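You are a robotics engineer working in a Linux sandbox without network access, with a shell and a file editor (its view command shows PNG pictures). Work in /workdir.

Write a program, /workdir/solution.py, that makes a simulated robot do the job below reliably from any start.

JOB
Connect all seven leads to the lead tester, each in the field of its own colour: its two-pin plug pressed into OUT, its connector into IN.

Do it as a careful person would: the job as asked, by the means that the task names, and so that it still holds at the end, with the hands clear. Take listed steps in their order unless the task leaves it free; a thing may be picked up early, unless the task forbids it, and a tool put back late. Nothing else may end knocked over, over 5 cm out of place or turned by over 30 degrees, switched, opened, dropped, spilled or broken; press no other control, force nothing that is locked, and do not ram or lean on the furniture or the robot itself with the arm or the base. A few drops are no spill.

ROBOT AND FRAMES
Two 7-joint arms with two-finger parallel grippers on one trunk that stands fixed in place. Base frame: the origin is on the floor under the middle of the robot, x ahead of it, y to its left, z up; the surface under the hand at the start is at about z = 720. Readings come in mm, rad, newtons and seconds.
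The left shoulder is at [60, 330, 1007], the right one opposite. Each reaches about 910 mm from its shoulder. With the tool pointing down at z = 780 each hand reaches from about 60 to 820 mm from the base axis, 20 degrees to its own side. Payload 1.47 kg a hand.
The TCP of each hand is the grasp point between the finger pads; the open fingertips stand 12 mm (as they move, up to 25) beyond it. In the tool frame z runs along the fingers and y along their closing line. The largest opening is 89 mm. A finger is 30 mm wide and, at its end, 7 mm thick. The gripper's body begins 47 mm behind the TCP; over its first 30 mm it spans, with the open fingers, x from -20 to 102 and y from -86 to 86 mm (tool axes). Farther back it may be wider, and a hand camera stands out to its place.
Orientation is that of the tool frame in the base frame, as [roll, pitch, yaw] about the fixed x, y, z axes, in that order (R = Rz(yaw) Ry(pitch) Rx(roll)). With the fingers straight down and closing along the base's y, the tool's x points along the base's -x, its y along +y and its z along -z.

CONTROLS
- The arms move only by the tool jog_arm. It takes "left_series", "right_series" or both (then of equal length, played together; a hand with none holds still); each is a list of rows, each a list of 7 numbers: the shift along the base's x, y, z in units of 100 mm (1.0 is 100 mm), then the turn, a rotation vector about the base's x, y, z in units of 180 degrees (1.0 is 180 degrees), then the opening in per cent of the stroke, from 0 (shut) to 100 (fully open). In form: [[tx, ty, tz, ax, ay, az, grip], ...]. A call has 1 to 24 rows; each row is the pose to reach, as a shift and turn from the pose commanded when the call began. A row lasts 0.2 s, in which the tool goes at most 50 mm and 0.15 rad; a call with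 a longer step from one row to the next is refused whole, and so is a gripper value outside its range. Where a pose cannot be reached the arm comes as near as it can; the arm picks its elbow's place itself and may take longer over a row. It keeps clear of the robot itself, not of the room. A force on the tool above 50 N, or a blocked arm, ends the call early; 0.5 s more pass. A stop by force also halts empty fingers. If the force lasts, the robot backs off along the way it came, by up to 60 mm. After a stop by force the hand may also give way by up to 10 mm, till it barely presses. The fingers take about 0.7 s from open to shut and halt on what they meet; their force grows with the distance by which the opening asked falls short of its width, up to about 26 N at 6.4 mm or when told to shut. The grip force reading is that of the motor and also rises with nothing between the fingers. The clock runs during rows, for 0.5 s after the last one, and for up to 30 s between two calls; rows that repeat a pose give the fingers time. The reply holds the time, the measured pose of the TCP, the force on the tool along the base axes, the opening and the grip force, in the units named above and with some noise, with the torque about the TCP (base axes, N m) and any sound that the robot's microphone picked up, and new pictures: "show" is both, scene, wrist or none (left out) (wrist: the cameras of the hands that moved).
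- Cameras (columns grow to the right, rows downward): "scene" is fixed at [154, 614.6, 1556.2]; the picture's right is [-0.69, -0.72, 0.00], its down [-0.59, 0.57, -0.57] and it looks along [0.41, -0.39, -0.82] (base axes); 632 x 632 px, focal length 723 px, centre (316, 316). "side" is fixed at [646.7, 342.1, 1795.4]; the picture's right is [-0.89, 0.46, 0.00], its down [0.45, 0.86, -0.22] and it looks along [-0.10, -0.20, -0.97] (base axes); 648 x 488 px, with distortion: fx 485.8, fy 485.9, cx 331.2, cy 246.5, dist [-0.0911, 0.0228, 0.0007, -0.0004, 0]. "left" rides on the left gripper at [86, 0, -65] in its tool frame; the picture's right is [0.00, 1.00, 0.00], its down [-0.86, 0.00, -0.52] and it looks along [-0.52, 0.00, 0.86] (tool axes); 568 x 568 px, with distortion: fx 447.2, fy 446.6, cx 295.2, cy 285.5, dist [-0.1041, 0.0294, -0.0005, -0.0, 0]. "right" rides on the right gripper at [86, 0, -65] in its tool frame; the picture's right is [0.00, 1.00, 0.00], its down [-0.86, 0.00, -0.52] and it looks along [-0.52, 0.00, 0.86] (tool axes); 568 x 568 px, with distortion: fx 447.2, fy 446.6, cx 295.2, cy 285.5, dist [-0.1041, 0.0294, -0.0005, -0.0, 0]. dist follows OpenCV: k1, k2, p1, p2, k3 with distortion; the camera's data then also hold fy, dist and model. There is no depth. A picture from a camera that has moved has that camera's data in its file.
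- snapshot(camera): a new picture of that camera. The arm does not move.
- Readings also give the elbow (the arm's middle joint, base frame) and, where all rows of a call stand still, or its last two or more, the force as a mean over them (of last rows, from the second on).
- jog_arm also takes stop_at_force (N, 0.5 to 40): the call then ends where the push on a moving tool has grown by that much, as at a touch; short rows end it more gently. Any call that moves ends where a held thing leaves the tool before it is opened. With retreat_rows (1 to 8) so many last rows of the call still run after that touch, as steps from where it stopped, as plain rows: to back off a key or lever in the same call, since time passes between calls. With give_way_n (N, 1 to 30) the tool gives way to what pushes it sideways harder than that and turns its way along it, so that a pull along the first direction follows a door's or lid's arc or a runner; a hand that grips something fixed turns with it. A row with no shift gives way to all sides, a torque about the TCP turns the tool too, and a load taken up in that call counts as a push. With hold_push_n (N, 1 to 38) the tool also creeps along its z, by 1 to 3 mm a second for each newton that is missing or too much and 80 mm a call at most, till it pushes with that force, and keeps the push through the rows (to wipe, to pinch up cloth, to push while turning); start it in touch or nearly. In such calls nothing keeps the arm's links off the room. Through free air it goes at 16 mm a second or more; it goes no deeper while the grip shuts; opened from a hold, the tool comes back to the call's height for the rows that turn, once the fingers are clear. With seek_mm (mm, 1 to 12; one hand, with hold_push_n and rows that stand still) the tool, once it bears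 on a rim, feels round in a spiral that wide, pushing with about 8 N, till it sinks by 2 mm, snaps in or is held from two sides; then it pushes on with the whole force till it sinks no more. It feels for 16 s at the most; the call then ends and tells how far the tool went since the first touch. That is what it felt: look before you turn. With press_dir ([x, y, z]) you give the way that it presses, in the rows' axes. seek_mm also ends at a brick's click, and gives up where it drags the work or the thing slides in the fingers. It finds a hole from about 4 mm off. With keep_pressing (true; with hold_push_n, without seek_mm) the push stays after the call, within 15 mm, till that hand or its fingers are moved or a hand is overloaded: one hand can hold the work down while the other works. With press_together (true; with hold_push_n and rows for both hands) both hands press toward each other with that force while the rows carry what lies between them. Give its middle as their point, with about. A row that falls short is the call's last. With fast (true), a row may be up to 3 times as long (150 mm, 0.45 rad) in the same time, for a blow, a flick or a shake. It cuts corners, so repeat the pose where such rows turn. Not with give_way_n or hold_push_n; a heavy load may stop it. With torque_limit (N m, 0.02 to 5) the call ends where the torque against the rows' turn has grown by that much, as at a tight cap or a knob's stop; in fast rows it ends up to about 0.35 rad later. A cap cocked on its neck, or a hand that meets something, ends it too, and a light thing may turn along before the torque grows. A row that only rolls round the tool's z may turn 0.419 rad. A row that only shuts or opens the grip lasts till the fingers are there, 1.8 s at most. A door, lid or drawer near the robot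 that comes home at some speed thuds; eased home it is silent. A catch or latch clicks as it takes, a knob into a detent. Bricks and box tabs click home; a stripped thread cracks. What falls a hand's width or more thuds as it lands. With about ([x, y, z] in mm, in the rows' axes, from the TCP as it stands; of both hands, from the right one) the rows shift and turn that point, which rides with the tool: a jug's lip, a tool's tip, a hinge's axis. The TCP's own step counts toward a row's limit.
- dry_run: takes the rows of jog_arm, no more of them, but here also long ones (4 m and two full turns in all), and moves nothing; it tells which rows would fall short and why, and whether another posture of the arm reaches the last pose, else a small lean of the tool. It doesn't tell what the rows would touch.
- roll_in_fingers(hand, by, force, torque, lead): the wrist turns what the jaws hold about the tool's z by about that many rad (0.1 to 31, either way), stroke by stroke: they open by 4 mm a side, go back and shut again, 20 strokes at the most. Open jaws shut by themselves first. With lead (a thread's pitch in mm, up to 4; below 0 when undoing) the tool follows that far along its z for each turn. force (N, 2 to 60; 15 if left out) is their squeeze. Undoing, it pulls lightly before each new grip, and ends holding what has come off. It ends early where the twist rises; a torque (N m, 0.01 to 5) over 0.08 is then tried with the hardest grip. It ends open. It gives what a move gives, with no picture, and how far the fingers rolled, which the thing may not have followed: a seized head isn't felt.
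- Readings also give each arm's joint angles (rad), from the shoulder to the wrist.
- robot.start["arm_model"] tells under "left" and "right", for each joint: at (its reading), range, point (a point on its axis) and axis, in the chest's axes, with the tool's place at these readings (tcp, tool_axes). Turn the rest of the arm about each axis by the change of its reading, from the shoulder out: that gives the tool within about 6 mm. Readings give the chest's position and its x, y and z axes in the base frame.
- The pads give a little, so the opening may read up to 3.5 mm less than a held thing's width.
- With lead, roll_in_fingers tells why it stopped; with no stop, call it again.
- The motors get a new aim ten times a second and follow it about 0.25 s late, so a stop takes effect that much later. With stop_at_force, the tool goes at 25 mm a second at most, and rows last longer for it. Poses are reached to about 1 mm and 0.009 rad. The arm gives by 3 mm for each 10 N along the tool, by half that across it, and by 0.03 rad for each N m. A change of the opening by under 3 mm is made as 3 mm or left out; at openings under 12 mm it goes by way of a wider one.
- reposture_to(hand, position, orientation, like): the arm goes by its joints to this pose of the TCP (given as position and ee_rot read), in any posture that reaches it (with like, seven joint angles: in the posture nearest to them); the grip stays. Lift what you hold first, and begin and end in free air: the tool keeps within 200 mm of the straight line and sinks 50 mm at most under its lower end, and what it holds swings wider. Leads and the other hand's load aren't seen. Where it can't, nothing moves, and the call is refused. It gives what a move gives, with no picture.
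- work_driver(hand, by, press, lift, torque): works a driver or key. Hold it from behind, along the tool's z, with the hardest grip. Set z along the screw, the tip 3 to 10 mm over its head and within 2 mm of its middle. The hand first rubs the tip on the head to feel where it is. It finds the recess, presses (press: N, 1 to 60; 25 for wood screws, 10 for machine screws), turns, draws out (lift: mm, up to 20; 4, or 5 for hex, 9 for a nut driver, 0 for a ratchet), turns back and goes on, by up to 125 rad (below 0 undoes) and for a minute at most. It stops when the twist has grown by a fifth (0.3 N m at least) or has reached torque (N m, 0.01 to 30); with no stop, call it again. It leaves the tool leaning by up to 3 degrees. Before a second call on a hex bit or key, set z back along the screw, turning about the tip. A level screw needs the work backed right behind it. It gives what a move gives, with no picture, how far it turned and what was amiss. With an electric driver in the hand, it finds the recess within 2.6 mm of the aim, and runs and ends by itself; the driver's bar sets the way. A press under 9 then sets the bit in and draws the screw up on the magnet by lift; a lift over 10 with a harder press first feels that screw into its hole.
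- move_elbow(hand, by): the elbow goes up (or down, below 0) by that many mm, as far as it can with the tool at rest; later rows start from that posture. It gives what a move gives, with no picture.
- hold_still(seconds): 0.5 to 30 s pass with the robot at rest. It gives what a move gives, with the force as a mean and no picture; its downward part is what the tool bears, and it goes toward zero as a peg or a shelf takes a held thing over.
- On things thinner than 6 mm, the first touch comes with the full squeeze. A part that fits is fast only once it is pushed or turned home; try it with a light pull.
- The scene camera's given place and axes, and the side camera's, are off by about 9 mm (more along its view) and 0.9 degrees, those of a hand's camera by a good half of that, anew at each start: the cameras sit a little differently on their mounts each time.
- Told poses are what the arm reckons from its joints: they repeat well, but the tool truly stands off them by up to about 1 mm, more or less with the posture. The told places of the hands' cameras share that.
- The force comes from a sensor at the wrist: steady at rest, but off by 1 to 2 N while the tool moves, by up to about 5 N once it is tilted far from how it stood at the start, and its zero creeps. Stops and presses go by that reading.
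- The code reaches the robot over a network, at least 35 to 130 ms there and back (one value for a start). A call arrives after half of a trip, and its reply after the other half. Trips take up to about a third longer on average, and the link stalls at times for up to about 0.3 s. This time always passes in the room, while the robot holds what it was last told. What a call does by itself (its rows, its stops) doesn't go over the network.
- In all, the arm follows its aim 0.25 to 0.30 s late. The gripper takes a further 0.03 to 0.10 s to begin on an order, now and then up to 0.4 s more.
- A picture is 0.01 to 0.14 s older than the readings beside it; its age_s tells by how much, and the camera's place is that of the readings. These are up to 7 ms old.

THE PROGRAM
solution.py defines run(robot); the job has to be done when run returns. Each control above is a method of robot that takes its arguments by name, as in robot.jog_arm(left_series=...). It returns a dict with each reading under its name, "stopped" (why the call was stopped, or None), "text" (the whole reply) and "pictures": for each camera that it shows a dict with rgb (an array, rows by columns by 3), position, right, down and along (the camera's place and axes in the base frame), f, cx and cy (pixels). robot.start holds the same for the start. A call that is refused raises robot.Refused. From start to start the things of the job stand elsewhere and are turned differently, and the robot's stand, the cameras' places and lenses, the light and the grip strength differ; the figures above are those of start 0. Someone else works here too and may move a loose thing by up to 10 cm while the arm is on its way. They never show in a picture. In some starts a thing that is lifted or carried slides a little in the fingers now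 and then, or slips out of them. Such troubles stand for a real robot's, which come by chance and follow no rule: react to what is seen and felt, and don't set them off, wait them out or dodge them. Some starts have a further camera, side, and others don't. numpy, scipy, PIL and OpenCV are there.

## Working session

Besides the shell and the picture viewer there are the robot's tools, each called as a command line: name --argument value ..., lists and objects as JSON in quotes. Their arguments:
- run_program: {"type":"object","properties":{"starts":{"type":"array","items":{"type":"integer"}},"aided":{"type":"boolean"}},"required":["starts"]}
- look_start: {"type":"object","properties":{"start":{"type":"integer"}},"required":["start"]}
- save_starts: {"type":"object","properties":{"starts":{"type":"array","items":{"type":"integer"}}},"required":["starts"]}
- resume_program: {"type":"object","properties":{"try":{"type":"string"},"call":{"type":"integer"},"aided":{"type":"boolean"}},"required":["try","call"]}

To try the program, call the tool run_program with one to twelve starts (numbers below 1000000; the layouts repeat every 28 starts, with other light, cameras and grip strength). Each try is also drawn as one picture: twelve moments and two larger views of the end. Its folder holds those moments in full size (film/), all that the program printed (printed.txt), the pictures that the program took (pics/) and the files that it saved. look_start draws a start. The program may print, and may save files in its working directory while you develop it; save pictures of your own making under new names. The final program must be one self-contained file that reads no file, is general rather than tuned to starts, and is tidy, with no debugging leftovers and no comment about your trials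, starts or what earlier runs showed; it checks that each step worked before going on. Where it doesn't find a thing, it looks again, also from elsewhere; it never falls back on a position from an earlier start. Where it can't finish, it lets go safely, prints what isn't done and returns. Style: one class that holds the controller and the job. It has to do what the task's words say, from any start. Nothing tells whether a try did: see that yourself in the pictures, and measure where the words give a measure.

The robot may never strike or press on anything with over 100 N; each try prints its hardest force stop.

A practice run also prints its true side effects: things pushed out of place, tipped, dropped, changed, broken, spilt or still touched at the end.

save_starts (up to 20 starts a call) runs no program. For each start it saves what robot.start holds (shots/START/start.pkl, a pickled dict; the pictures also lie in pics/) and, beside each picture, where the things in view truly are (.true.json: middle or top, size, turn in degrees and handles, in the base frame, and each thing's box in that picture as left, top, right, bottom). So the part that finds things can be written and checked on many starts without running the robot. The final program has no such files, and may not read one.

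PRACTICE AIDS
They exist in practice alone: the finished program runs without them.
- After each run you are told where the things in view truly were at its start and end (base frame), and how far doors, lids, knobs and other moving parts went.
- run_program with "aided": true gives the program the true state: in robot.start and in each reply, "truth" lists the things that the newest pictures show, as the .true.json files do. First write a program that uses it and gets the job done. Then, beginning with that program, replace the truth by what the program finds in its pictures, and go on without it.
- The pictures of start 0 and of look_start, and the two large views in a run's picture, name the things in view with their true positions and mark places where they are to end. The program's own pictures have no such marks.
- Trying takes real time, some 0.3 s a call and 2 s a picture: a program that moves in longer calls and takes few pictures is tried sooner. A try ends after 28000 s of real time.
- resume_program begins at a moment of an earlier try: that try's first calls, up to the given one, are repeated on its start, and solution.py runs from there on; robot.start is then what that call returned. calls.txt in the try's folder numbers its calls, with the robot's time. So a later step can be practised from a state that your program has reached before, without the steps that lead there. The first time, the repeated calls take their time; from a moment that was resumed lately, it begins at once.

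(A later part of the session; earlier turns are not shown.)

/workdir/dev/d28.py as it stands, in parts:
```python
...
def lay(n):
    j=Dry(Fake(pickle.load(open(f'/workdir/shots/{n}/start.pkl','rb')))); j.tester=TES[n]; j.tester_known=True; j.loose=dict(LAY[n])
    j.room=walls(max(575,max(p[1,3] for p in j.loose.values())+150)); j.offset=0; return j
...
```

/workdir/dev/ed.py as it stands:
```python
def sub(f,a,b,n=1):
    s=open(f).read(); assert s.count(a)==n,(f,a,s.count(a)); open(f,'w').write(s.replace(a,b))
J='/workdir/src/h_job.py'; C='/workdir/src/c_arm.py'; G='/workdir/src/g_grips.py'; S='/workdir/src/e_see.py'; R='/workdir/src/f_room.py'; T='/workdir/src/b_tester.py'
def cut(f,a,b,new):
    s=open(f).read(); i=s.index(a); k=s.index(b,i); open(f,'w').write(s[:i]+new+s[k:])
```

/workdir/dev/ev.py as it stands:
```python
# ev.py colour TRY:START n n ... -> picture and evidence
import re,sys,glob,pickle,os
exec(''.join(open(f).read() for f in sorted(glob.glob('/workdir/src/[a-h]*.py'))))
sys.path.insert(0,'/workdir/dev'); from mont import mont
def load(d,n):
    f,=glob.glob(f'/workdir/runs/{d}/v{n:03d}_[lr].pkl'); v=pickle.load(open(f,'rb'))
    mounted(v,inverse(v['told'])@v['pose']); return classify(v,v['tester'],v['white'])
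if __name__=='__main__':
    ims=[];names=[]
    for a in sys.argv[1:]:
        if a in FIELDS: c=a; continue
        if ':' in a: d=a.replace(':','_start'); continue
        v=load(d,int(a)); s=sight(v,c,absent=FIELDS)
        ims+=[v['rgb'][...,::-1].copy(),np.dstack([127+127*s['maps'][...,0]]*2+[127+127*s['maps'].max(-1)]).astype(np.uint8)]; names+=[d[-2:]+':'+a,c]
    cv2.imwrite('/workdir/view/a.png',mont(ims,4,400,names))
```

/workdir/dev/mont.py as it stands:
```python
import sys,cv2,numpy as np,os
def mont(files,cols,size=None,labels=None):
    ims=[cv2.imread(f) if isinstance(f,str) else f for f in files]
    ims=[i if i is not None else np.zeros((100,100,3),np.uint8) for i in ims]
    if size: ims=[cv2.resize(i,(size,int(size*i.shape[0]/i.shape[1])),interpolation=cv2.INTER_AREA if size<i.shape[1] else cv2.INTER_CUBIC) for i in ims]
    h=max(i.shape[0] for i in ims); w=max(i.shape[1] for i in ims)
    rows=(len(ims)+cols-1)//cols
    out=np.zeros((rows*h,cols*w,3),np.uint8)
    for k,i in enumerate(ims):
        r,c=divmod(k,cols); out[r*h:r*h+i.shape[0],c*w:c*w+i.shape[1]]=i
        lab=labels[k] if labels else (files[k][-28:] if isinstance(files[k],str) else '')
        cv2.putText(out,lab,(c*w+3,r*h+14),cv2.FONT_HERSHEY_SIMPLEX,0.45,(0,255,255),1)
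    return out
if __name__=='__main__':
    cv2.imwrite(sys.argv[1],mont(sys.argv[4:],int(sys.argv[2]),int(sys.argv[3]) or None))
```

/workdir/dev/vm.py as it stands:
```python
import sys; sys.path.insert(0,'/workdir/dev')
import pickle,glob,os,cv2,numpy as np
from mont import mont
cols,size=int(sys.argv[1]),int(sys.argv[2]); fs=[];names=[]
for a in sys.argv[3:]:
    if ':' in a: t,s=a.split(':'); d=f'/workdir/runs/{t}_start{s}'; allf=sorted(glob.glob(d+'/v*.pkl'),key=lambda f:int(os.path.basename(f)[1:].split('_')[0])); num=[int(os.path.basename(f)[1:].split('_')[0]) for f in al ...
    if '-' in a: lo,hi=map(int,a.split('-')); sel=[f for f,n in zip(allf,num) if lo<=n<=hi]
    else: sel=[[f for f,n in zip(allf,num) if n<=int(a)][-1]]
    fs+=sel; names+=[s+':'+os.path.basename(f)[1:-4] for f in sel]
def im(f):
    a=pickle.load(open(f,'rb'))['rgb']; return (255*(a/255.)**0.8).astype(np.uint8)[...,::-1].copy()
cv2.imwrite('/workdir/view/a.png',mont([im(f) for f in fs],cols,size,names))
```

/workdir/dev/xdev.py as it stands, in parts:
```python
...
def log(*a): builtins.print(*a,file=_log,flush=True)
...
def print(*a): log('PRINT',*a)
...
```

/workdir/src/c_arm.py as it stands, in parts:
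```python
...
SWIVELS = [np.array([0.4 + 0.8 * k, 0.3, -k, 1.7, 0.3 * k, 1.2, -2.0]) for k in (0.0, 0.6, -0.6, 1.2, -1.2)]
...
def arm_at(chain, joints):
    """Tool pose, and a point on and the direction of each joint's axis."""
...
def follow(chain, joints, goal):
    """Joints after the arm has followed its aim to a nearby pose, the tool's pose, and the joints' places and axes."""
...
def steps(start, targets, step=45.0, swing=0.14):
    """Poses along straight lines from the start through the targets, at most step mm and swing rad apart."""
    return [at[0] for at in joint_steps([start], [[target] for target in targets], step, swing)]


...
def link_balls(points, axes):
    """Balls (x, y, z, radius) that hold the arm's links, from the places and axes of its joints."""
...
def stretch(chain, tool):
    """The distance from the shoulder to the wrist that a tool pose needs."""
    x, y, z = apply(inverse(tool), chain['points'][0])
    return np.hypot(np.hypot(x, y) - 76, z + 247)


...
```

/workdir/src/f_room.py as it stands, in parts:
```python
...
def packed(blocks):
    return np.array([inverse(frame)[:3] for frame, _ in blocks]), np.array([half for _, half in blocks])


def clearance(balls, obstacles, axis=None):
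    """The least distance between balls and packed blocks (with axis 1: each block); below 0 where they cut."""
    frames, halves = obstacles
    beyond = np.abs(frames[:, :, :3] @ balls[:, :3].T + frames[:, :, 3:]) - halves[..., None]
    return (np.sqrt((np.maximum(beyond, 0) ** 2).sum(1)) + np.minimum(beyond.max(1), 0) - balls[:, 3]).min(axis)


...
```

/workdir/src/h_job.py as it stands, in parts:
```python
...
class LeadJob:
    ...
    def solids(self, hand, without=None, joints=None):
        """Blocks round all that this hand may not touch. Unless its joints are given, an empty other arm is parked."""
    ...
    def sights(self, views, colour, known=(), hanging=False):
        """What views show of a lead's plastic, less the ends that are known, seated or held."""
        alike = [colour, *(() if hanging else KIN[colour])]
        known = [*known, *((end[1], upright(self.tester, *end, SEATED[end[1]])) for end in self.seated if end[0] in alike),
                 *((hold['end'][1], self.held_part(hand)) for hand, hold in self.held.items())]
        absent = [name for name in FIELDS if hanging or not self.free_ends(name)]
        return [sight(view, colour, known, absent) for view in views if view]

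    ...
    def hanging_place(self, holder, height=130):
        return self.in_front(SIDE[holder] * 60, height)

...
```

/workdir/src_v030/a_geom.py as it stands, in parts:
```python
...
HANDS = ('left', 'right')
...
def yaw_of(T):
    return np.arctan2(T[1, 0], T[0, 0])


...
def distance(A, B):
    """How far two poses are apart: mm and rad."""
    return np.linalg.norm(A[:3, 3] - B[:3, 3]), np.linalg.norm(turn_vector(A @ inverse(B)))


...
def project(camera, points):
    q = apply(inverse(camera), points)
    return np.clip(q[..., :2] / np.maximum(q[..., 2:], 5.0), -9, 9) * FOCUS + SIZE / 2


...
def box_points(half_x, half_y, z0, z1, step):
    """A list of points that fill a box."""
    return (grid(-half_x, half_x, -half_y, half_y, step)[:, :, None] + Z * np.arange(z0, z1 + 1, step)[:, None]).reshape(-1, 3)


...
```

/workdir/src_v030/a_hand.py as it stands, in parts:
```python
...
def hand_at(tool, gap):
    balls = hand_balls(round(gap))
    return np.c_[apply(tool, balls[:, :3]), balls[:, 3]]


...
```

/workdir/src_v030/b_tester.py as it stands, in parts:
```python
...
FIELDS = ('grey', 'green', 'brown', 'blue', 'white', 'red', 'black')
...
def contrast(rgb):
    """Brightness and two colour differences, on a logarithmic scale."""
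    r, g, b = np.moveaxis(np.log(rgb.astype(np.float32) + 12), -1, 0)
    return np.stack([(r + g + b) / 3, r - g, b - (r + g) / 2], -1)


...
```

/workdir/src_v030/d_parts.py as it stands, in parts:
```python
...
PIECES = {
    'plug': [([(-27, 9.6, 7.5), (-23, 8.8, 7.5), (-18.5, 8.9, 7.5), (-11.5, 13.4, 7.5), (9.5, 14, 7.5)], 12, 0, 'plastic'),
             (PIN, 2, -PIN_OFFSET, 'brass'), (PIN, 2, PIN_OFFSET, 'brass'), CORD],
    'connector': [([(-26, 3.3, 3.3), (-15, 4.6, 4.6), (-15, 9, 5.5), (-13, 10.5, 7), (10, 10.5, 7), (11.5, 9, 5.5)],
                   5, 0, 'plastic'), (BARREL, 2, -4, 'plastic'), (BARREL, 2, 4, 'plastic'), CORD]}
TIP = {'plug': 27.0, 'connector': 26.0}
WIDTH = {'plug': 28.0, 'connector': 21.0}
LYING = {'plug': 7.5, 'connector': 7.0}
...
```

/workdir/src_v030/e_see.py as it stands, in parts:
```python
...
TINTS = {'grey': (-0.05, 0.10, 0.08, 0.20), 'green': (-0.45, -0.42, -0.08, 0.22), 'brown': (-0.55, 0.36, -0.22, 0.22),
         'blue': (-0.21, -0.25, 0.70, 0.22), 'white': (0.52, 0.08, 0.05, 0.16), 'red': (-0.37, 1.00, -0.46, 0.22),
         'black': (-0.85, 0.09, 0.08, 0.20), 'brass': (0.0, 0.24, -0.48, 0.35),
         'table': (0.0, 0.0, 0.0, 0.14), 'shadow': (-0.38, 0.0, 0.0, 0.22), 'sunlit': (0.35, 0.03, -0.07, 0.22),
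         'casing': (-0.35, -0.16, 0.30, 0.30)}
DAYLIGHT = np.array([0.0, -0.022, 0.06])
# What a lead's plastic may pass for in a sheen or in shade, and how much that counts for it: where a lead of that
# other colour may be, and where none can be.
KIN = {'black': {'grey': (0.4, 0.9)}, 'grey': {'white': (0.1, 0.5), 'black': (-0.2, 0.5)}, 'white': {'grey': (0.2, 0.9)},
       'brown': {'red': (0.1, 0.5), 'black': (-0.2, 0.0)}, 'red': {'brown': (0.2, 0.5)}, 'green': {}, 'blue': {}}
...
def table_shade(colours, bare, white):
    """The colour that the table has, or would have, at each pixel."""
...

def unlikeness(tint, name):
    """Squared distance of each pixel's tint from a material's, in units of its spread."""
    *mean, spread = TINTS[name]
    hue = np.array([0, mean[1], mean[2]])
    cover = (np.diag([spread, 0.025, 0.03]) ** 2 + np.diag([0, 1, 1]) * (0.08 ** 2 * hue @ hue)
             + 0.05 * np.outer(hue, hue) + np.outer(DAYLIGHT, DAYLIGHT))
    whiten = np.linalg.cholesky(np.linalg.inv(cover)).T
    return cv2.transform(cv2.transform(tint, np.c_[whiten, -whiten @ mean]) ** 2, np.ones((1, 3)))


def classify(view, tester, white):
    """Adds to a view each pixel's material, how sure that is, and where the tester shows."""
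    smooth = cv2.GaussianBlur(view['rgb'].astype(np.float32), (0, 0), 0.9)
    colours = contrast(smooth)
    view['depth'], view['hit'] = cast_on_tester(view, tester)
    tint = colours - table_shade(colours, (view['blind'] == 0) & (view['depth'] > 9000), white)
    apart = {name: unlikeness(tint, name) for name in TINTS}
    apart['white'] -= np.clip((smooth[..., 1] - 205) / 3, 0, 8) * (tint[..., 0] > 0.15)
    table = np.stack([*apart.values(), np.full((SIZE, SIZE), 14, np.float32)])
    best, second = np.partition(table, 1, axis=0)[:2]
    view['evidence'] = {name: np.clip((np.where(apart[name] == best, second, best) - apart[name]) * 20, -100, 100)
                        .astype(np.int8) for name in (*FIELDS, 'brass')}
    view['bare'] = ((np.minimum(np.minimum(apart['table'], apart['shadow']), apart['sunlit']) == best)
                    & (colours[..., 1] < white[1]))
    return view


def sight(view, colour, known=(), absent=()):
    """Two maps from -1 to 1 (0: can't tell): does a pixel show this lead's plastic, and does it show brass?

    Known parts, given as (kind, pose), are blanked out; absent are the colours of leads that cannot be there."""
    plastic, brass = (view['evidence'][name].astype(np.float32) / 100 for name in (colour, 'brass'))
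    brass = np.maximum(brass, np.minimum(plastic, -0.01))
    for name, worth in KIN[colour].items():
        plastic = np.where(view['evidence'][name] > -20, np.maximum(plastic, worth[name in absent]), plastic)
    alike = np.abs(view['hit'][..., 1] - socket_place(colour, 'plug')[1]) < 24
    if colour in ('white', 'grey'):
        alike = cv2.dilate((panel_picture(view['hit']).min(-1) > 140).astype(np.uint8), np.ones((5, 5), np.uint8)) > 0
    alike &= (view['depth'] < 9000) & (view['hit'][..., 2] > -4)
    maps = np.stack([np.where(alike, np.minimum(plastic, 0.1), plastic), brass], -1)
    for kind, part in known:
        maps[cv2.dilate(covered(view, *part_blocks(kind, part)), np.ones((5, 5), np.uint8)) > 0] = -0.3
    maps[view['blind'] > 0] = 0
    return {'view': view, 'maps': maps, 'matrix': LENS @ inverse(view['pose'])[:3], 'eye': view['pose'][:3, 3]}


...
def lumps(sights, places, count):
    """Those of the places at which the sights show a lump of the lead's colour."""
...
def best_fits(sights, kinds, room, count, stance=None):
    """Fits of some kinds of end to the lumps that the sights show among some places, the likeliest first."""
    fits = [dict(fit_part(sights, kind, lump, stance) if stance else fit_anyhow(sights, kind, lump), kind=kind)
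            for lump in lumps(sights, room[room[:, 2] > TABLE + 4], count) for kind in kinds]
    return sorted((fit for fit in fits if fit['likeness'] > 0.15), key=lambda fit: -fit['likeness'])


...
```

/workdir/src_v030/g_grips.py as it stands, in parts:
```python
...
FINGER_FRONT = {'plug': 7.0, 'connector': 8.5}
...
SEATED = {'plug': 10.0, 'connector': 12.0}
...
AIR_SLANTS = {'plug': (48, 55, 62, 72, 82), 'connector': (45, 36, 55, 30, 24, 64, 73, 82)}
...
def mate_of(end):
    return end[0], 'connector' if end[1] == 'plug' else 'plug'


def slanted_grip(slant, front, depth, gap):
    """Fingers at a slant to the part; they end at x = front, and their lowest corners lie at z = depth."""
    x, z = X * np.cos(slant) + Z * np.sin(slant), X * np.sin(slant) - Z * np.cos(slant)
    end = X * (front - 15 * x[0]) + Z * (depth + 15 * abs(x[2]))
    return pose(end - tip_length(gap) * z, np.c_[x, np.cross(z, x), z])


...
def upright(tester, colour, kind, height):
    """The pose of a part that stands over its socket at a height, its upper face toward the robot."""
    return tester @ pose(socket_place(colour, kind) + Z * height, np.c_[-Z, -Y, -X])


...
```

View /workdir/view/a.png

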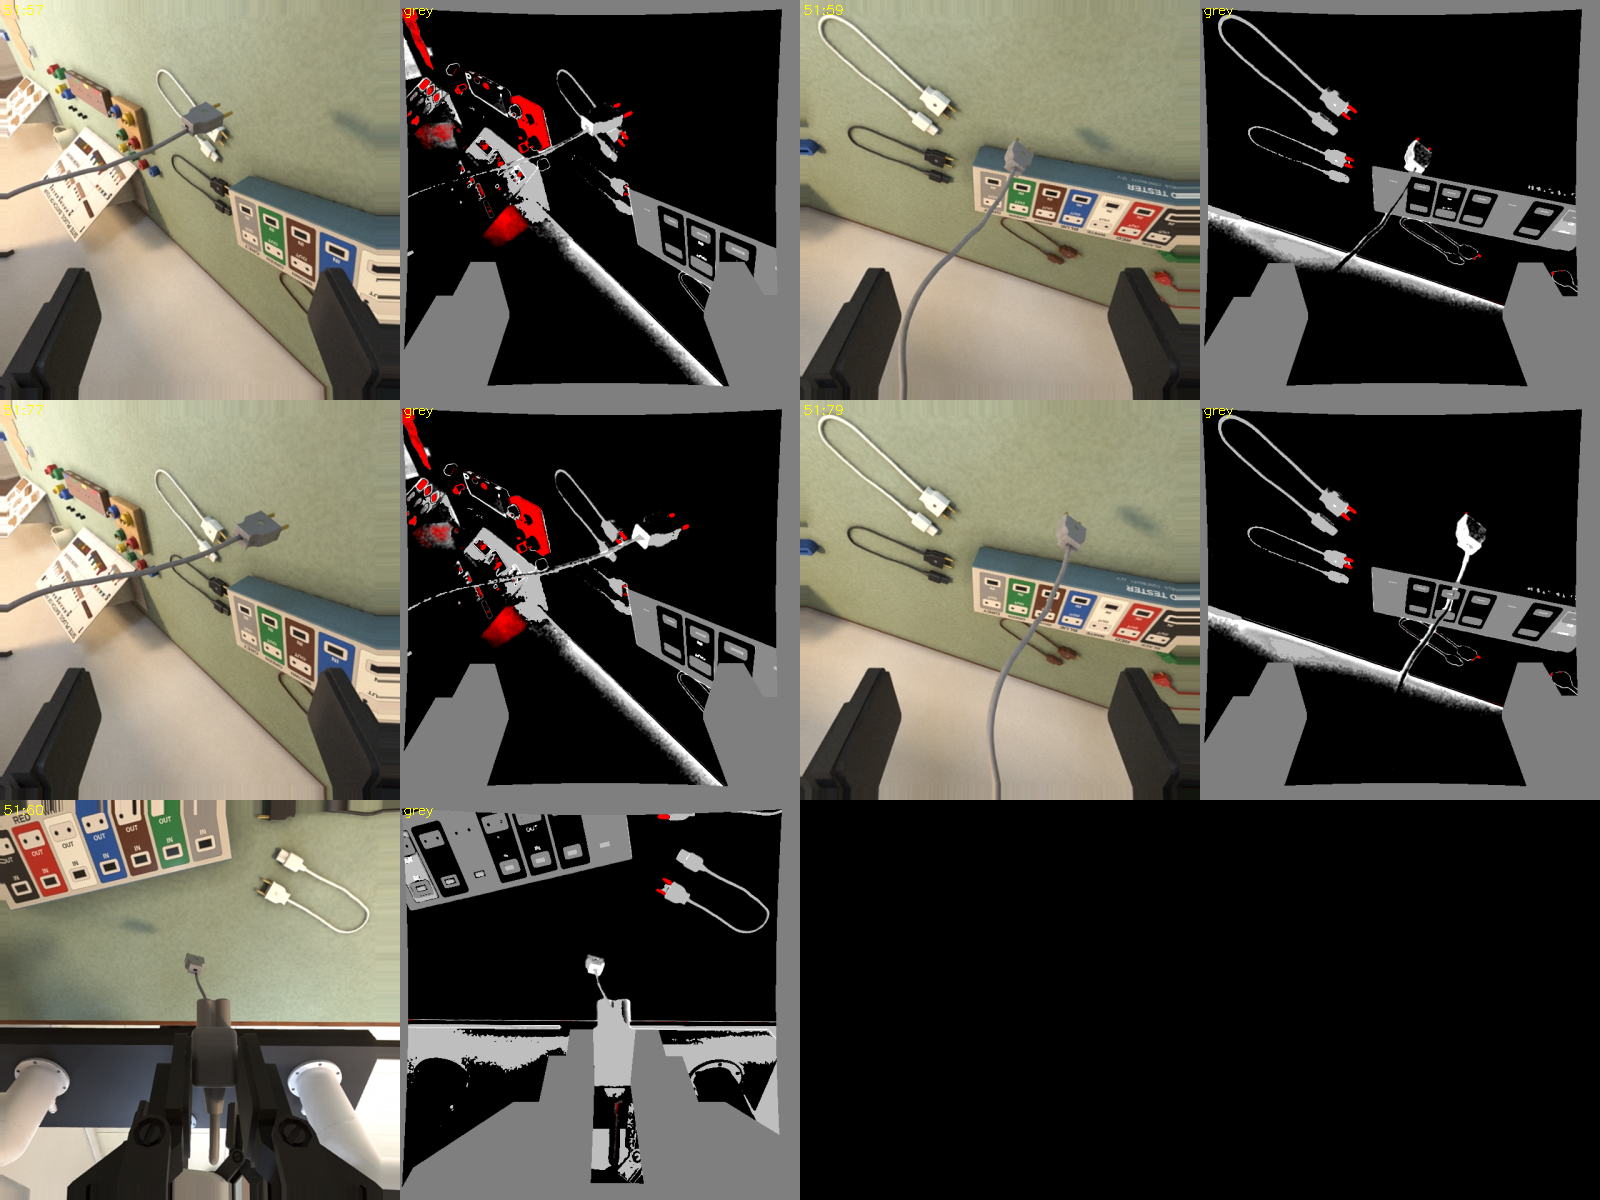

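```bash
cd /workdir; grep -n "def contrast" -A8 src/b_tester.py; cat > /tmp/a.py <<'E'
import sys; sys.argv=['x']; __name__='x'
exec(open('/workdir/dev/ev.py').read())
ims=[];names=[]
np.set_printoptions(precision=2,suppress=True)
for d,c,place,ns in (('032_start51','grey',None,(57,59,60)),('032_start54','grey',(400,-49.6,835.9),(66,70,71)),('032_start57','white',(396,-51,837),(390,392,393))):
    vs=[load(d,n) for n in ns]
    if place is None:
        ss=[sight(v,c,absent=FIELDS) for v in vs]; place=lumps(ss,box_points(110,130,-90,100,5)+(430,-60,850),1)[0]; print(place)
    for v,n in zip(vs,ns):
        smooth=cv2.GaussianBlur(v['rgb'].astype(np.float32),(0,0),0.9); col=contrast(smooth)
        tint=col-table_shade(col,(v['blind']==0)&(v['depth']>9000),v['white'])
        ap=np.stack([unlikeness(tint,k) for k in TINTS]); lab=ap.argmin(0)
        u,w=project(v['pose'],place).astype(int); sl=np.s_[max(w-60,0):w+60,max(u-60,0):u+60]
        m=np.zeros((640,640),bool); m[w-13:w+13,u-13:u+13]=1
        print(d[-2:],n,[(k,int((lab[m]==i).sum()),np.median(tint[m&(lab==i)],0)) for i,k in enumerate(TINTS) if (lab[m]==i).sum()>70],'| shadow',np.percentile(tint[(lab==9)&(v['blind']==0)&~m&(v['depth']>9000)],50,axis=0))
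        ims+=[v['rgb'][sl][...,::-1].copy(),np.dstack([127+127*sight(v,c,absent=FIELDS)['maps'][sl][...,0]]*3).astype(np.uint8)]; names+=[d[-2:]+':%d'%n,c]
cv2.imwrite('/workdir/view/a.png',mont(ims,6,220,names))
E
python /tmp/a.py | sed 's/array//g'
```

```text
41:def contrast(rgb):
42-    """Brightness and two colour differences, on a logarithmic scale."""
43-    r, g, b = np.moveaxis(np.log(rgb.astype(np.float32) + 12), -1, 0)
44-    return np.stack([(r + g + b) / 3, r - g, b - (r + g) / 2], -1)
45-
46-
47-def find_tester(views, last=None, step=3.0):
48-    """Rough pose of the tester and how well its panel matches (up to 1); it is looked for near its last pose, if any."""
49-    plane = grid(250, 980, -480, 640, step) + Z * (TABLE + TESTER_HEIGHT)
[410. -50. 860.]
51 57 [('white', 240, ([0.48, 0.01, 0.11], dtype=float32)), ('table', 350, ([ 0.05, -0.  ,  0.01], dtype=float32))] | shadow [-0.27  0.01  0.  ]
51 59 [('grey', 303, ([0.14, 0.06, 0.11], dtype=float32)), ('blue', 140, ([-0.19, -0.02,  0.24], dtype=float32)), ('casing', 176, ([-0.21, -0.03,  0.24], dtype=float32))] | shadow [-0.25 -0.    0.01]
51 60 [('grey', 468, ([-0.23,  0.08,  0.07], dtype=float32)), ('table', 81, ([-0.03,  0.02, -0.01], dtype=float32))] | shadow [-0.35  0.01  0.01]
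54 66 [('grey', 81, ([-0.3 ,  0.01,  0.2 ], dtype=float32)), ('blue', 181, ([-0.23, -0.01,  0.23], dtype=float32)), ('casing', 322, ([-0.24, -0.02,  0.22], dtype=float32))] | shadow [-0.26  0.01 -0.  ]
54 70 [('grey', 397, ([-0.12,  0.  ,  0.21], dtype=float32)), ('blue', 80, ([-0.13, -0.01,  0.23], dtype=float32)), ('casing', 162, ([-0.14, -0.02,  0.21], dtype=float32))] | shadow [-0.25 -0.    0.02]
54 71 [('grey', 542, ([-0.3 ,  0.06,  0.08], dtype=float32)), ('black', 72, ([-0.5 ,  0.07,  0.06], dtype=float32))] | shadow [-0.4   0.    0.04]
57 390 [('table', 610, ([ 0.07, -0.02,  0.14], dtype=float32))] | shadow [-0.25  0.01 -0.03]
57 392 [('grey', 277, ([ 0.19, -0.01,  0.16], dtype=float32)), ('white', 97, ([ 0.36, -0.  ,  0.18], dtype=float32)), ('table', 283, ([ 0.17, -0.02,  0.16], dtype=float32))] | shadow [-0.28 -0.    0.  ]
57 393 [('grey', 395, ([0.13, 0.03, 0.06], dtype=float32)), ('white', 162, ([0.37, 0.05, 0.03], dtype=float32)), ('table', 111, ([0.05, 0.03, 0.04], dtype=float32))] | shadow [-0.34  0.    0.01]
```

View /workdir/view/a.png

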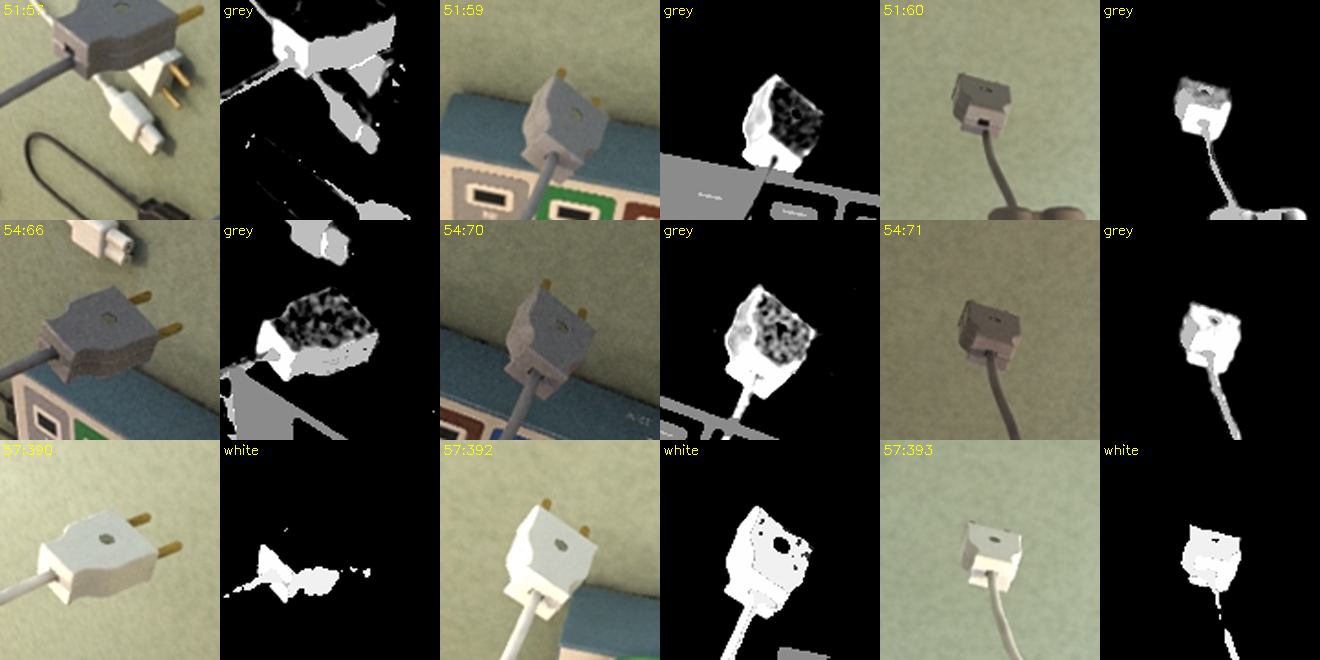

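```bash
cd /workdir; cat > /tmp/e.py <<'E'
exec(open('/workdir/dev/ed.py').read())
sub(S,"""DAYLIGHT = np.array([0.0, -0.022, 0.06])
""","""DAYLIGHT = np.array([0.0, -0.022, 0.06])
# The upright faces of a hanging end catch the window's light, in which colourless plastic looks bluish.
DAYLIT = {'white': (0.2, -0.01, 0.19, 0.25), 'grey': (-0.15, -0.01, 0.21, 0.25), 'black': (-0.8, -0.01, 0.21, 0.25)}
""")
sub(S,"""def unlikeness(tint, name):
    \"\"\"Squared distance of each pixel's tint from a material's, in units of its spread.\"\"\"
    *mean, spread = TINTS[name]
""","""def unlikeness(tint, material):
    \"\"\"Squared distance of each pixel's tint from a material's, in units of its spread.\"\"\"
    *mean, spread = material
""")
sub(S,"apart = {name: unlikeness(tint, name) for name in TINTS}","apart = {name: unlikeness(tint, material) for name, material in TINTS.items()}")
sub(S,"""    view['bare'] = (""","""    view['daylit'] = {name: np.clip((best - unlikeness(tint, material)) * 30, -100, 100).astype(np.int8)
                      for name, material in DAYLIT.items()}
    view['bare'] = (""")
sub(S,"def sight(view, colour, known=(), absent=()):","def sight(view, colour, known=(), absent=(), hanging=False):")
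sub(S,"""    brass = np.maximum(brass, np.minimum(plastic, -0.01))
""","""    if hanging and colour in DAYLIT:
        plastic = np.maximum(plastic, view['daylit'][colour] / np.float32(100))
    brass = np.maximum(brass, np.minimum(plastic, -0.01))
""")
sub(J,"sight(view, colour, known, absent) for","sight(view, colour, known, absent, hanging) for")
E
python /tmp/e.py; cat > dev/hg.py <<'E'
import sys; ARG=sys.argv[1:]; __name__0=__name__; __name__='x'
exec(open('/workdir/dev/ev.py').read())
np.set_printoptions(precision=0,suppress=True)
cases=[]
for d in sorted(glob.glob('/workdir/runs/032_start*')):
    looks=[]; states=sorted(int(re.search(r'(\d+)\.pkl',f)[1]) for f in glob.glob(d+'/state*.pkl')); seen={}
    for l in open(d+'/log.txt'):
        if l.startswith('>advance'): c=l.split()[1]
        if ' look ' in l: looks.append(int(re.search(r'#(\d+)',l)[1]))
        if l.startswith('>see_hanging'): last=l
        if "fits 3 ('hanging',)" in l and c in DAYLIT:
            m=re.search(r'like=(\S+) score=\S+ \[(.*?)\]',l); like=float(m[1]) if m else 0
            seen[c]=seen.get(c,0)+1
            if (like<0.6 and seen[c]%2) or seen[c]==1: cases.append((os.path.basename(d),c,looks[-3:],max(s for s in states if s<looks[-3]),like,np.array(m[2].split(),float) if m else None))
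def one(case):
    d,c,ns,st,like,old=case
    class R: start=pickle.load(open('/workdir/shots/0/start.pkl','rb'))
    j=LeadJob(R); vars(j).update(pickle.load(open(f'/workdir/runs/{d}/state{st:03d}.pkl','rb')))
    vs=[load(d,n) for n in ns]; (h,hold),=j.held.items(); j.tool=lambda hand: vs[2]['tool']; end=mate_of(hold['end'])
    fits=best_fits(j.sights(vs,c,hanging=True),[end[1]],box_points(110,130,-90,100,5)+j.hanging_place(h),2,'hanging')
    f=fits[0] if fits else None
    return f"{d[-2:]}:{ns[0]} {c[:2]}{end[1][0]} {like:.2f}->"+(f"{f['likeness']:.2f}"+(str(f['pose'][:3,3]) if old is None or np.linalg.norm(old-f['pose'][:3,3])>2.5 else '') if f else 'none')
from multiprocessing import Pool
import __main__; __main__.one=one; one.__module__='__main__'
print(len(cases)); print(' | '.join(Pool(2).map(one,cases)))
E
time timeout 400 python dev/hg.py
```

```text
52multiprocessing.pool.RemoteTraceback: 
"""
Traceback (most recent call last):
  File "/workdir/dev/hg.py", line 19, in one
    vs=[load(d,n) for n in ns]; (h,hold),=j.held.items(); j.tool=lambda hand: vs[2]['tool']; end=mate_of(hold['end'])
                                ^^^^^^^^^
ValueError: too many values to unpack (expected 1)
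"""

The above exception was the direct cause of the following exception:

Traceback (most recent call last):
  File "/workdir/dev/hg.py", line 25, in <module>
    print(len(cases)); print(' | '.join(Pool(2).map(one,cases)))
                                        ~~~~~~~~~~~^^^^^^^^^^^
ValueError: too many values to unpack (expected 1)

real	1m2.210s
user	2m1.020s
sys	0m1.986s
```

```bash
cd /workdir; E=70 W=150 python dev/sg.py 032 49 590 645 | grep -v "^polished\|^<see" | cut -c1-480; python dev/vm.py 3 420 032:49 612 614 621 623 685 600
```

```text
 590repl(438,196,1088)g27.9 591l(429,110,930) 592l(588,252,944) 593repl(614,247,919) 594repl(640,241,894) 595repl(665,236,869) 596l(666,234,831)
>press_in left
>line_up left 597LOOKl P[684,230,810] y76 t4 C[596,16,910] y73 t45 inhand l [-1 0 0] inhand r [0 0 -1]; 598l(665,235,829) 599l(665,237,805) «the left tool went since the first touch: [-2.3, 1.2, -14.0] heard: sn» 600l(665,238,805)g36.9 601l(635,246,850) 602l(596,316,979) 603l(596,316,980) 604l(595,317,1011) 605repl(202,418,1121)
>put_down right 606r(430,227,787)g21.1 607r(430,227,766) «row 3 (right hand): touch» 608r(430,227,766)g30.4 609r(430,227,820) 610r(390,227,980) 611r(390,227,981)
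>look_closely black [428. 224.8 741.1] 612r(390,227,1013) 613repr(203,-417,1121) 614l(392,207,932) 615LOOKl P[685,232,785] y76 t0 C[528,246,733] y-118 t88; 616l(439,351,892) 617LOOKl
fits 2 () cfit(like=0.72 score=1359 [526.9 244.7 732.9] x=[-88 48 1] z=[38 70 -61]) cfit(like=0.66 score=1249 [526.5 246. 733.] x=[88 -39 -27] z=[-46 
>locate black 618l(384,179,1051) 619LOOKl 620l(439,370,1045) 621LOOKl
fits 2 () cfit(like=0.65 score=1407 [527.5 244.5 732.4] x=[-86 50 0] z=[-39 -66 65]) cfit(like=0.60 score=1334 [526.9 243.5 734.1] x=[-88 48 2] z=[47 
>look_closely black [527.5 244.5 732.4] 622l(512,210,924) 623LOOKl 624l(529,374,880) 625LOOKl
fits 2 () cfit(like=0.73 score=1363 [527.1 244.7 732.3] x=[-85 52 -8] z=[42 59 -69]) cfit(like=0.72 score=1370 [527.2 244.7 732.3] x=[-85 52 -8] z=[-4
>pull_out (black,plug)
<pull_out SETBACK the hands cannot get at it
>locate black 626l(376,187,1050) 627LOOKl 628l(432,377,1042) 629LOOKl
fits 2 () cfit(like=0.77 score=309 [192.3 320.3 760.4] x=[-15 -73 -67] z=[-95 -10 31]) cfit(like=0.73 score=316 [180.6 321. 736.8] x=[-3 -90 -43] z=[-
>look_closely black [192.3 320.3 760.4] 630l(196,302,961) 631LOOKl 632l(196,301,1012) 633repl(217,433,1038) 634l(216,434,919) 635LOOKl
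fits 2 ()
>look_closely black [526.9 244.9 733.2] 636l(216,433,1037) 637repl(506,214,1015) 638l(507,214,927) 639LOOKl 640l(523,376,878) 641LOOKl
fits 2 () cfit(like=0.73 score=1368 [527.3 245.1 731.7] x=[-85 52 -7] z=[41 58 -71]) cfit(like=0.64 score=1155 [527.1 245.4 732.2] x=[85 -50 -18] z=[5
>pull_out (black,plug)
<pull_out SETBACK the hands cannot get at it
>let_go
>locate black 642l(371,192,1048) 643LOOKl 644l(427,382,1041) 645LOOKl
fits 2 () cfit(like=0.66 score=1420 [527.6 244.8 731.5] x=[-86 51 -3] z=[-40 -65 64]) cfit(like=0.58 score=1282 [529.2 245.1 727.] x=[-86 51 0] z=[0 0
>look_closely black [527.6 244.8 731.5]
```

View /workdir/view/a.png

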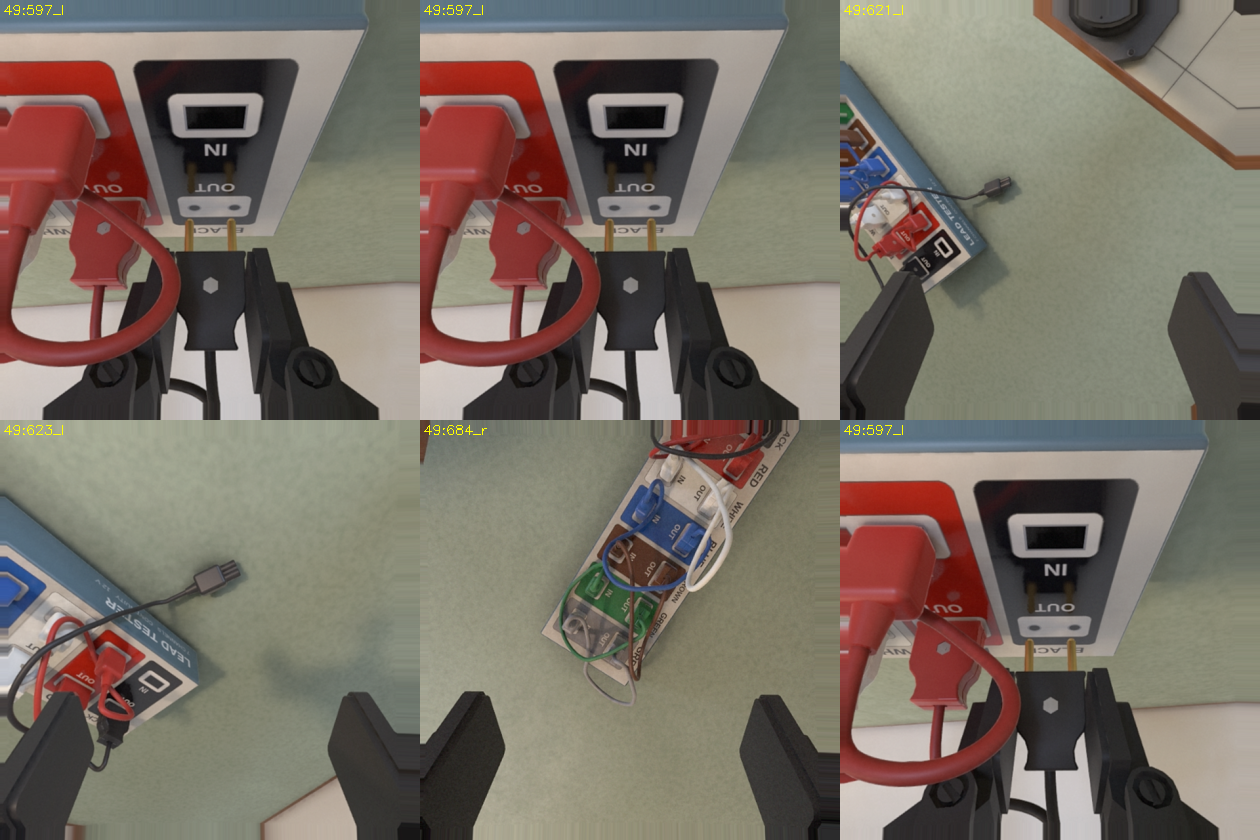

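```bash
cd /workdir; sed -i 's/(h,hold),=j.held.items(); j.tool/h=vs[2]["hand"]; hold=j.held[h]; j.held={h:hold}; j.tool/' dev/hg.py; cat > /tmp/a.py <<'E'
exec(open('/workdir/dev/d28.py').read().split("def one")[0])
for n in range(28):
    j=lay(n); o=[]
    for c in FIELDS:
        st={(h,k):min(stretch(j.chains[h],upright(j.tester,c,k,SEATED[k])@slanted_grip(np.radians(s),FINGER_FRONT[k],-LYING[k]-6,WIDTH[k])) for s in AIR_SLANTS[k]) for h in HANDS for k in PIECES}
        if st['left','plug']>628 or st['right','connector']>628: o.append(f"{c} Lp{st['left','plug']:.0f} Rc{st['right','connector']:.0f} Rp{st['right','plug']:.0f} Lc{st['left','connector']:.0f}")
    if o: print(n,j.tester[:2,3].round(),round(yaw_of(j.tester)*57.3),' | '.join(o))
E
python /tmp/a.py; time timeout 400 python dev/hg.py
```

```text
21 [644.  94.] -14 black Lp397 Rc650 Rp680 Lc332
23 [676. 287.] -28 green Lp361 Rc662 Rp666 Lc296 | brown Lp379 Rc710 Rp714 Lc313 | blue Lp401 Rc758 Rp762 Lc335 | white Lp426 Rc806 Rp809 Lc363 | red Lp455 Rc854 Rp857 Lc394 | black Lp487 Rc902 Rp905 Lc429
52
48:74 grc 0.70->0.72 | 48:344 whp 0.82->0.85 | 48:478 blp 0.69->0.75 | 49:75 grc 0.66->0.76 | 49:410 whp 0.80->0.88 | 49:574 blc 0.63->0.68 | 50:98 grp 0.68->0.68 | 50:131 grp 0.20->0.20 | 50:571 whp 0.86->0.85 | 50:715 blp 0.68->0.70 | 51:57 grp 0.00->none | 51:89 grp 0.00->0.70[384. -99. 826.] | 51:122 grp 0.00->0.81[385.  -2. 826.] | 51:170 grp 0.52->0.69 | 51:244 grc 0.23->0.29 | 51:273 grc 0.00->0.24[420. 126. 895.] | 51:297 grc 0.17->0.24 | 51:339 grc 0.34->0.49 | 51:380 grc 0.00->0.34[415. 122. 890.] | 51:651 whp 0.35->0.84 | 51:805 blp 0.46->0.73 | 52:80 grc 0.70->0.71 | 52:392 whp 0.79->0.79 | 52:523 blp 0.72->0.75 | 53:105 grp 0.61->0.67 | 54:66 grp 0.26->0.82 | 54:114 grp 0.00->0.73[376. -94. 822.] |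 54:163 grp 0.00->none | 54:567 whp 0.74->0.85 | 54:722 blc 0.63->0.67 | 55:57 grp 0.51->0.74 | 55:357 whp 0.42->0.66 | 55:495 blp 0.54->0.69 | 56:80 grc 0.55->0.54 | 56:430 whp 0.63->0.65 | 56:551 blp 0.57->0.67 | 57:130 grp 0.48->0.66 | 57:390 whp 0.25->0.76 | 57:422 whp 0.00->0.51[ 365. -101.  826.] | 57:455 whp 0.25->0.80 | 57:674 whc 0.34->0.29 | 57:793 blc 0.56->0.65 | 59:77 grc 0.71->0.71 | 59:264 grc 0.00->0.36[509.  17. 947.] | 59:293 grc 0.00->none | 59:346 grp 0.16->0.24 | 59:374 grp 0.28->0.28 | 59:426 grp 0.31->0.28 | 59:887 whc 0.18->0.16 | 61:116 grc 0.68->0.67 | 61:391 whp 0.73->0.73 | 61:577 blp 0.58->0.64
real	1m24.658s
user	2m44.312s
sys	0m2.518s
```

```bash
cd /workdir; cat > /tmp/a.py <<'E'
exec(open('/workdir/dev/d28.py').read().split("def one")[0])
j=lay(21); ch=j.chains['right']; print(ch['range'].round(2).tolist())
for e in (0.65,0.55,0.45,0.35,0.2,0):
    q=np.array([0.9,0.5,0,e,0,1.2,-2.]); print(e,round(stretch(ch,arm_at(ch,q)[0])),end='; ')
print()
for s in (45,36,30,24,18,12):
    g=slanted_grip(np.radians(s),FINGER_FRONT['connector'],-13,21)
    for h in (SEATED['connector'],TIP['connector']+65):
        T=upright(j.tester,'black','connector',h)@g
        q=SWIVELS[0]
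        for aim in steps(arm_at(ch,q)[0],[T],100,0.3)+[T]*3: q,at,links=follow(ch,q,aim)
        print(s,h,round(stretch(ch,T)),q.round(2),np.round(distance(at,T),2),round(clearance(np.vstack([hand_at(T,21),link_balls(*links)]),packed(j.solids(None)))))
E
python /tmp/a.py; E=70 W=130 python dev/sg.py 032 50 255 392 | grep -v "^polished\|^<see\|^>come\|^>gath\|^>line" | cut -c1-400 | head -60
```

```text
[[-3.05, 3.05], [-2.02, 2.06], [-3.05, 3.05], [-0.05, 3.16], [-3.05, 3.05], [-1.66, 3.11], [-3.05, 3.05]]
0.65 644; 0.55 647; 0.45 649; 0.35 649; 0.2 646; 0 636; 
45 12.0 657 [ 1.1  1.4 -0.3  0.5 -0.6  1.1 -1.6] [10.2  0. ] 4
45 91.0 657 [ 1.1  1.3 -0.2  0.5 -0.6  1.1 -1.7] [10.6  0. ] 82
36 12.0 652 [ 1.1  1.5 -0.3  0.4 -0.7  1.1 -1.5] [3.4 0. ] 4
36 91.0 649 [ 1.1  1.4 -0.1  0.4 -0.8  1.2 -1.6] [0.6 0. ] 82
30 12.0 650 [ 1.1  1.5 -0.3  0.4 -0.8  1.1 -1.5] [2.4 0. ] 4
30 91.0 645 [ 1.1  1.3 -0.2  0.6 -0.9  1.1 -1.5] [0.2 0. ] 82
24 12.0 651 [ 1.1  1.6 -0.3  0.4 -0.9  1.1 -1.4] [2.9 0. ] 2
24 91.0 643 [ 1.1  1.3 -0.2  0.6 -1.   1.1 -1.4] [0.1 0. ] 75
18 12.0 653 [ 1.1  1.6 -0.4  0.5 -1.   1.1 -1.3] [6. 0.] -10
18 91.0 642 [ 1.1  1.3 -0.2  0.6 -1.1  1.2 -1.3] [0.1 0. ] 67
12 12.0 657 [ 1.2  1.6 -0.4  0.5 -1.   1.1 -1.2] [11.3  0. ] -21
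12 91.0 643 [ 1.1  1.4 -0.3  0.6 -1.2  1.2 -1.2] [0.1 0. ] 58
 255l(402,110,930)g27.9 256l(468,11,945) 257l(548,-2,834)
>press_in left
>plough left ((0,72),(0,-13),(0,0),(16,0),(-16,0),(0,0),(0,18)) 263l(546,72,834) 264l(546,71,826) «row 6 (left hand): touch» 265l(545,72,828) 266l(561,68,828) 267l(545,-15,829) 268l(548,-2,828) 269l(563,-5,828) 270l(532,1,828) 271l(547,-3,828) 272l(550,16,828) 273l(547,-2,833) 274l(554,-8,817)F0,2,6g28.5 «the left tool went since the first touch: [5.3, -4.9, -9.0]»
>shift_grip left 275l(555,-6,817)F1,3,0g35.6 276l(549,-4,816) 277l(550,-5,820)F1,2,5g15.2
<shift_grip SETBACK the fingers have not got it
<press_in SETBACK the fingers have not got it 278l(550,-5,820)g23.9 279l(521,1,862) 280l(481,70,981) 281l(481,70,981)
>catch left 282l(481,71,1012) 283repl(202,418,1121) 284r(371,-160,1160)g21.1 285r(426,-60,1159) 286repr(426,-60,1160) 287repr(426,-59,1160) 288l(304,108,985) 298LOOKl 299l(304,108,1049) 300repl(264,-41,1047) 301l(263,-41,1047) 302LOOKl 303LOOKr
fits 3 ('hanging',) pfit(like=0.77 score=2711 [384.2 -104.5 892.] x=[-30 -80 -52] z=[82 -50 28]) pfit(like=0.75 score=2721 [384.2 
>present left (green,plug) <[384.3 -104.7 891.9] x=[-31 -80 -52] z=[82 -49 28]> 304repl(203,418,1121) 305r(318,-48,1129) 306r(311,-79,1118)
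<present [370.2 -60. 850.] [6.8s] 307l(304,107,985) 313LOOKl 314l(304,108,1049) 315repl(210,-43,1032) 316l(210,-41,1006) 317LOOKl 318LOOKr
fits 3 ('hanging',) pfit(like=0.80 score=2698 [367.4 -63. 849.1] x=[67 54 -51] z=[-43 84 31]) pfit(like=0.79 score=2715 [367.4 -63
>close_in left('green', 'plug') <[367.6 -63. 848.9] x=[67 53 -52] z=[-43 85 31]> (s,s,s) 319l(245,-40,941) 320LOOKl
<close_in SETBACK the fingers have not got it
<catch SETBACK the fingers have not got it
>let_go 325l(347,-63,866)g9.9 326l(304,-53,898) 327l(304,-53,899)
>put_down right 328l(306,-51,1040)F0,3,-20g84.3 329repl(203,417,1122) 330r(364,-92,1011) 331r(385,20,770) 332r(385,20,748) «row 3 (right hand): touch» 333r(385,20,748)g30.1 334r(377,-19,787) 335r(338,-19,980) 336r(338,-19,980)
>look_closely green [388.9 39.5 732.9] 337r(412,105,915) 338LOOKr 339r(385,-48,909) 340LOOKr
fits 2 () cfit(like=0.78 score=1715 [392.9 26.9 727.] x=[40 92 0] z=[0 0 100]) cfit(like=0.76 score=1722 [392.8 26.9 727.] x=[40 9
fits 2 ()
>aim plan(right connector pick [386.3 11.8 750.1] x=[35 81 47] z=[19 43 -88] grip [-16.5 0. 23.1] x=[88 0 47] z=[47 0 -88] w=21.0  341r(385,-48,1036) 342repr(386,12,1018) 343r(386,13,821) 344LOOKr
>look_closely green [391.1 28.9 733.8] 345r(386,11,1018) 346repr(403,78,1024) 347r(403,78,924) 348LOOKr 349r(379,-72,901) 350LOOKr
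fits 2 () cfit(like=0.79 score=1691 [392.3 27.1 727.] x=[40 92 0] z=[0 0 100]) cfit(like=0.76 score=1698 [392.4 27.1 727.] x=[40 9
fits 2 ()
>let_go
>aim plan(right connector pick [385.8 12. 750.1] x=[35 81 47] z=[19 43 -88] grip [-16.5 0. 23.1] x=[88 0 47] z=[47 0 -88] w=21.0 c 351r(379,-73,1038) 352repr(386,13,1018) 353r(386,12,819) 354LOOKr
>look_closely green [390.8 29.1 734.1] 355r(385,12,1018) 356repr(404,78,1024) 357r(402,78,923) 358LOOKr 359r(379,-72,902) 360LOOKr
fits 2 () cfit(like=0.77 score=1677 [392.2 27.2 727.] x=[40 92 0] z=[0 0 100]) cfit(like=0.74 score=1685 [392.2 27.1 727.] x=[40 9
fits 2 ()
>let_go
>aim plan(right connector pick [385.6 12.1 750.1] x=[35 81 47] z=[19 43 -88] grip [-16.5 0. 23.1] x=[88 0 47] z=[47 0 -88] w=21.0  361r(379,-72,1038) 362repr(385,12,1018) 363r(385,12,820) 364LOOKr
>look_closely green [390.8 29.3 734.] 365r(419,105,913) 366LOOKr 367r(376,-76,899) 368LOOKr
fits 2 () cfit(like=0.83 score=1759 [391.6 28.2 731.8] x=[43 88 -19] z=[-52 42 74]) cfit(like=0.75 score=1664 [392.5 27.4 727.] x=
fits 2 ()
>let_go
>locate green 369r(376,-76,1039) 370repr(393,103,1039) 371r(394,100,1040) 372LOOKr 373r(358,-94,1034) 374LOOKr
fits 2 () cfit(like=0.81 score=1818 [391.8 27.3 727.] x=[41 91 0] z=[0 0 100]) cfit(like=0.80 score=1824 [391.9 27.4 727.] x=[41 9
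>look_closely green [391.8 27.3 727.] 375r(408,80,915) 376LOOKr 377r(382,-71,897) 378LOOKr
fits 2 () cfit(like=0.78 score=1692 [392.4 27.5 727.] x=[40 92 0] z=[0 0 100]) cfit(like=0.76 score=1700 [392.4 27.5 727.] x=[40 9
fits 2 ()
>look_closely green [407.5 -129.2 727.5] 379r(428,-70,912) 380LOOKr 381r(379,-244,884) 382LOOKr
fits 2 () pfit(like=0.74 score=2030 [407.9 -127.9 727.5] x=[63 -77 0] z=[0 0 100]) pfit(like=0.74 score=2041 [407.9 -127.9 727.5] 
fits 2 ()
>aim plan(right connector pick [385.8 12.4 750.1] x=[35 81 47] z=[19 43 -88] grip [-16.5 0. 23.1] x=[88 0 47] z=[47 0 -88] w=21.0  383r(379,-243,1040) 384repr(385,13,1018) 385r(387,12,820) 386LOOKr
>look_closely green [391. 29.1 733.1] 387r(419,105,912) 388LOOKr 389r(375,-76,898) 390LOOKr
fits 2 () cfit(like=0.76 score=1678 [392.6 27.4 727.] x=[40 92 0] z=[0 0 100]) cfit(like=0.74 score=1686 [392.6 27.5 727.] x=[40 9
fits 2 ()
>let_go
>let_go
>aim plan(left plug pick [724.5 159.2 748.1] x=[18 59 79] z=[23 75 -62] grip [-21.8 0. 20.6] x=[62 0 79] z=[79 0 -62] w=28.0 cost= 392r(375,-76,1039)
```

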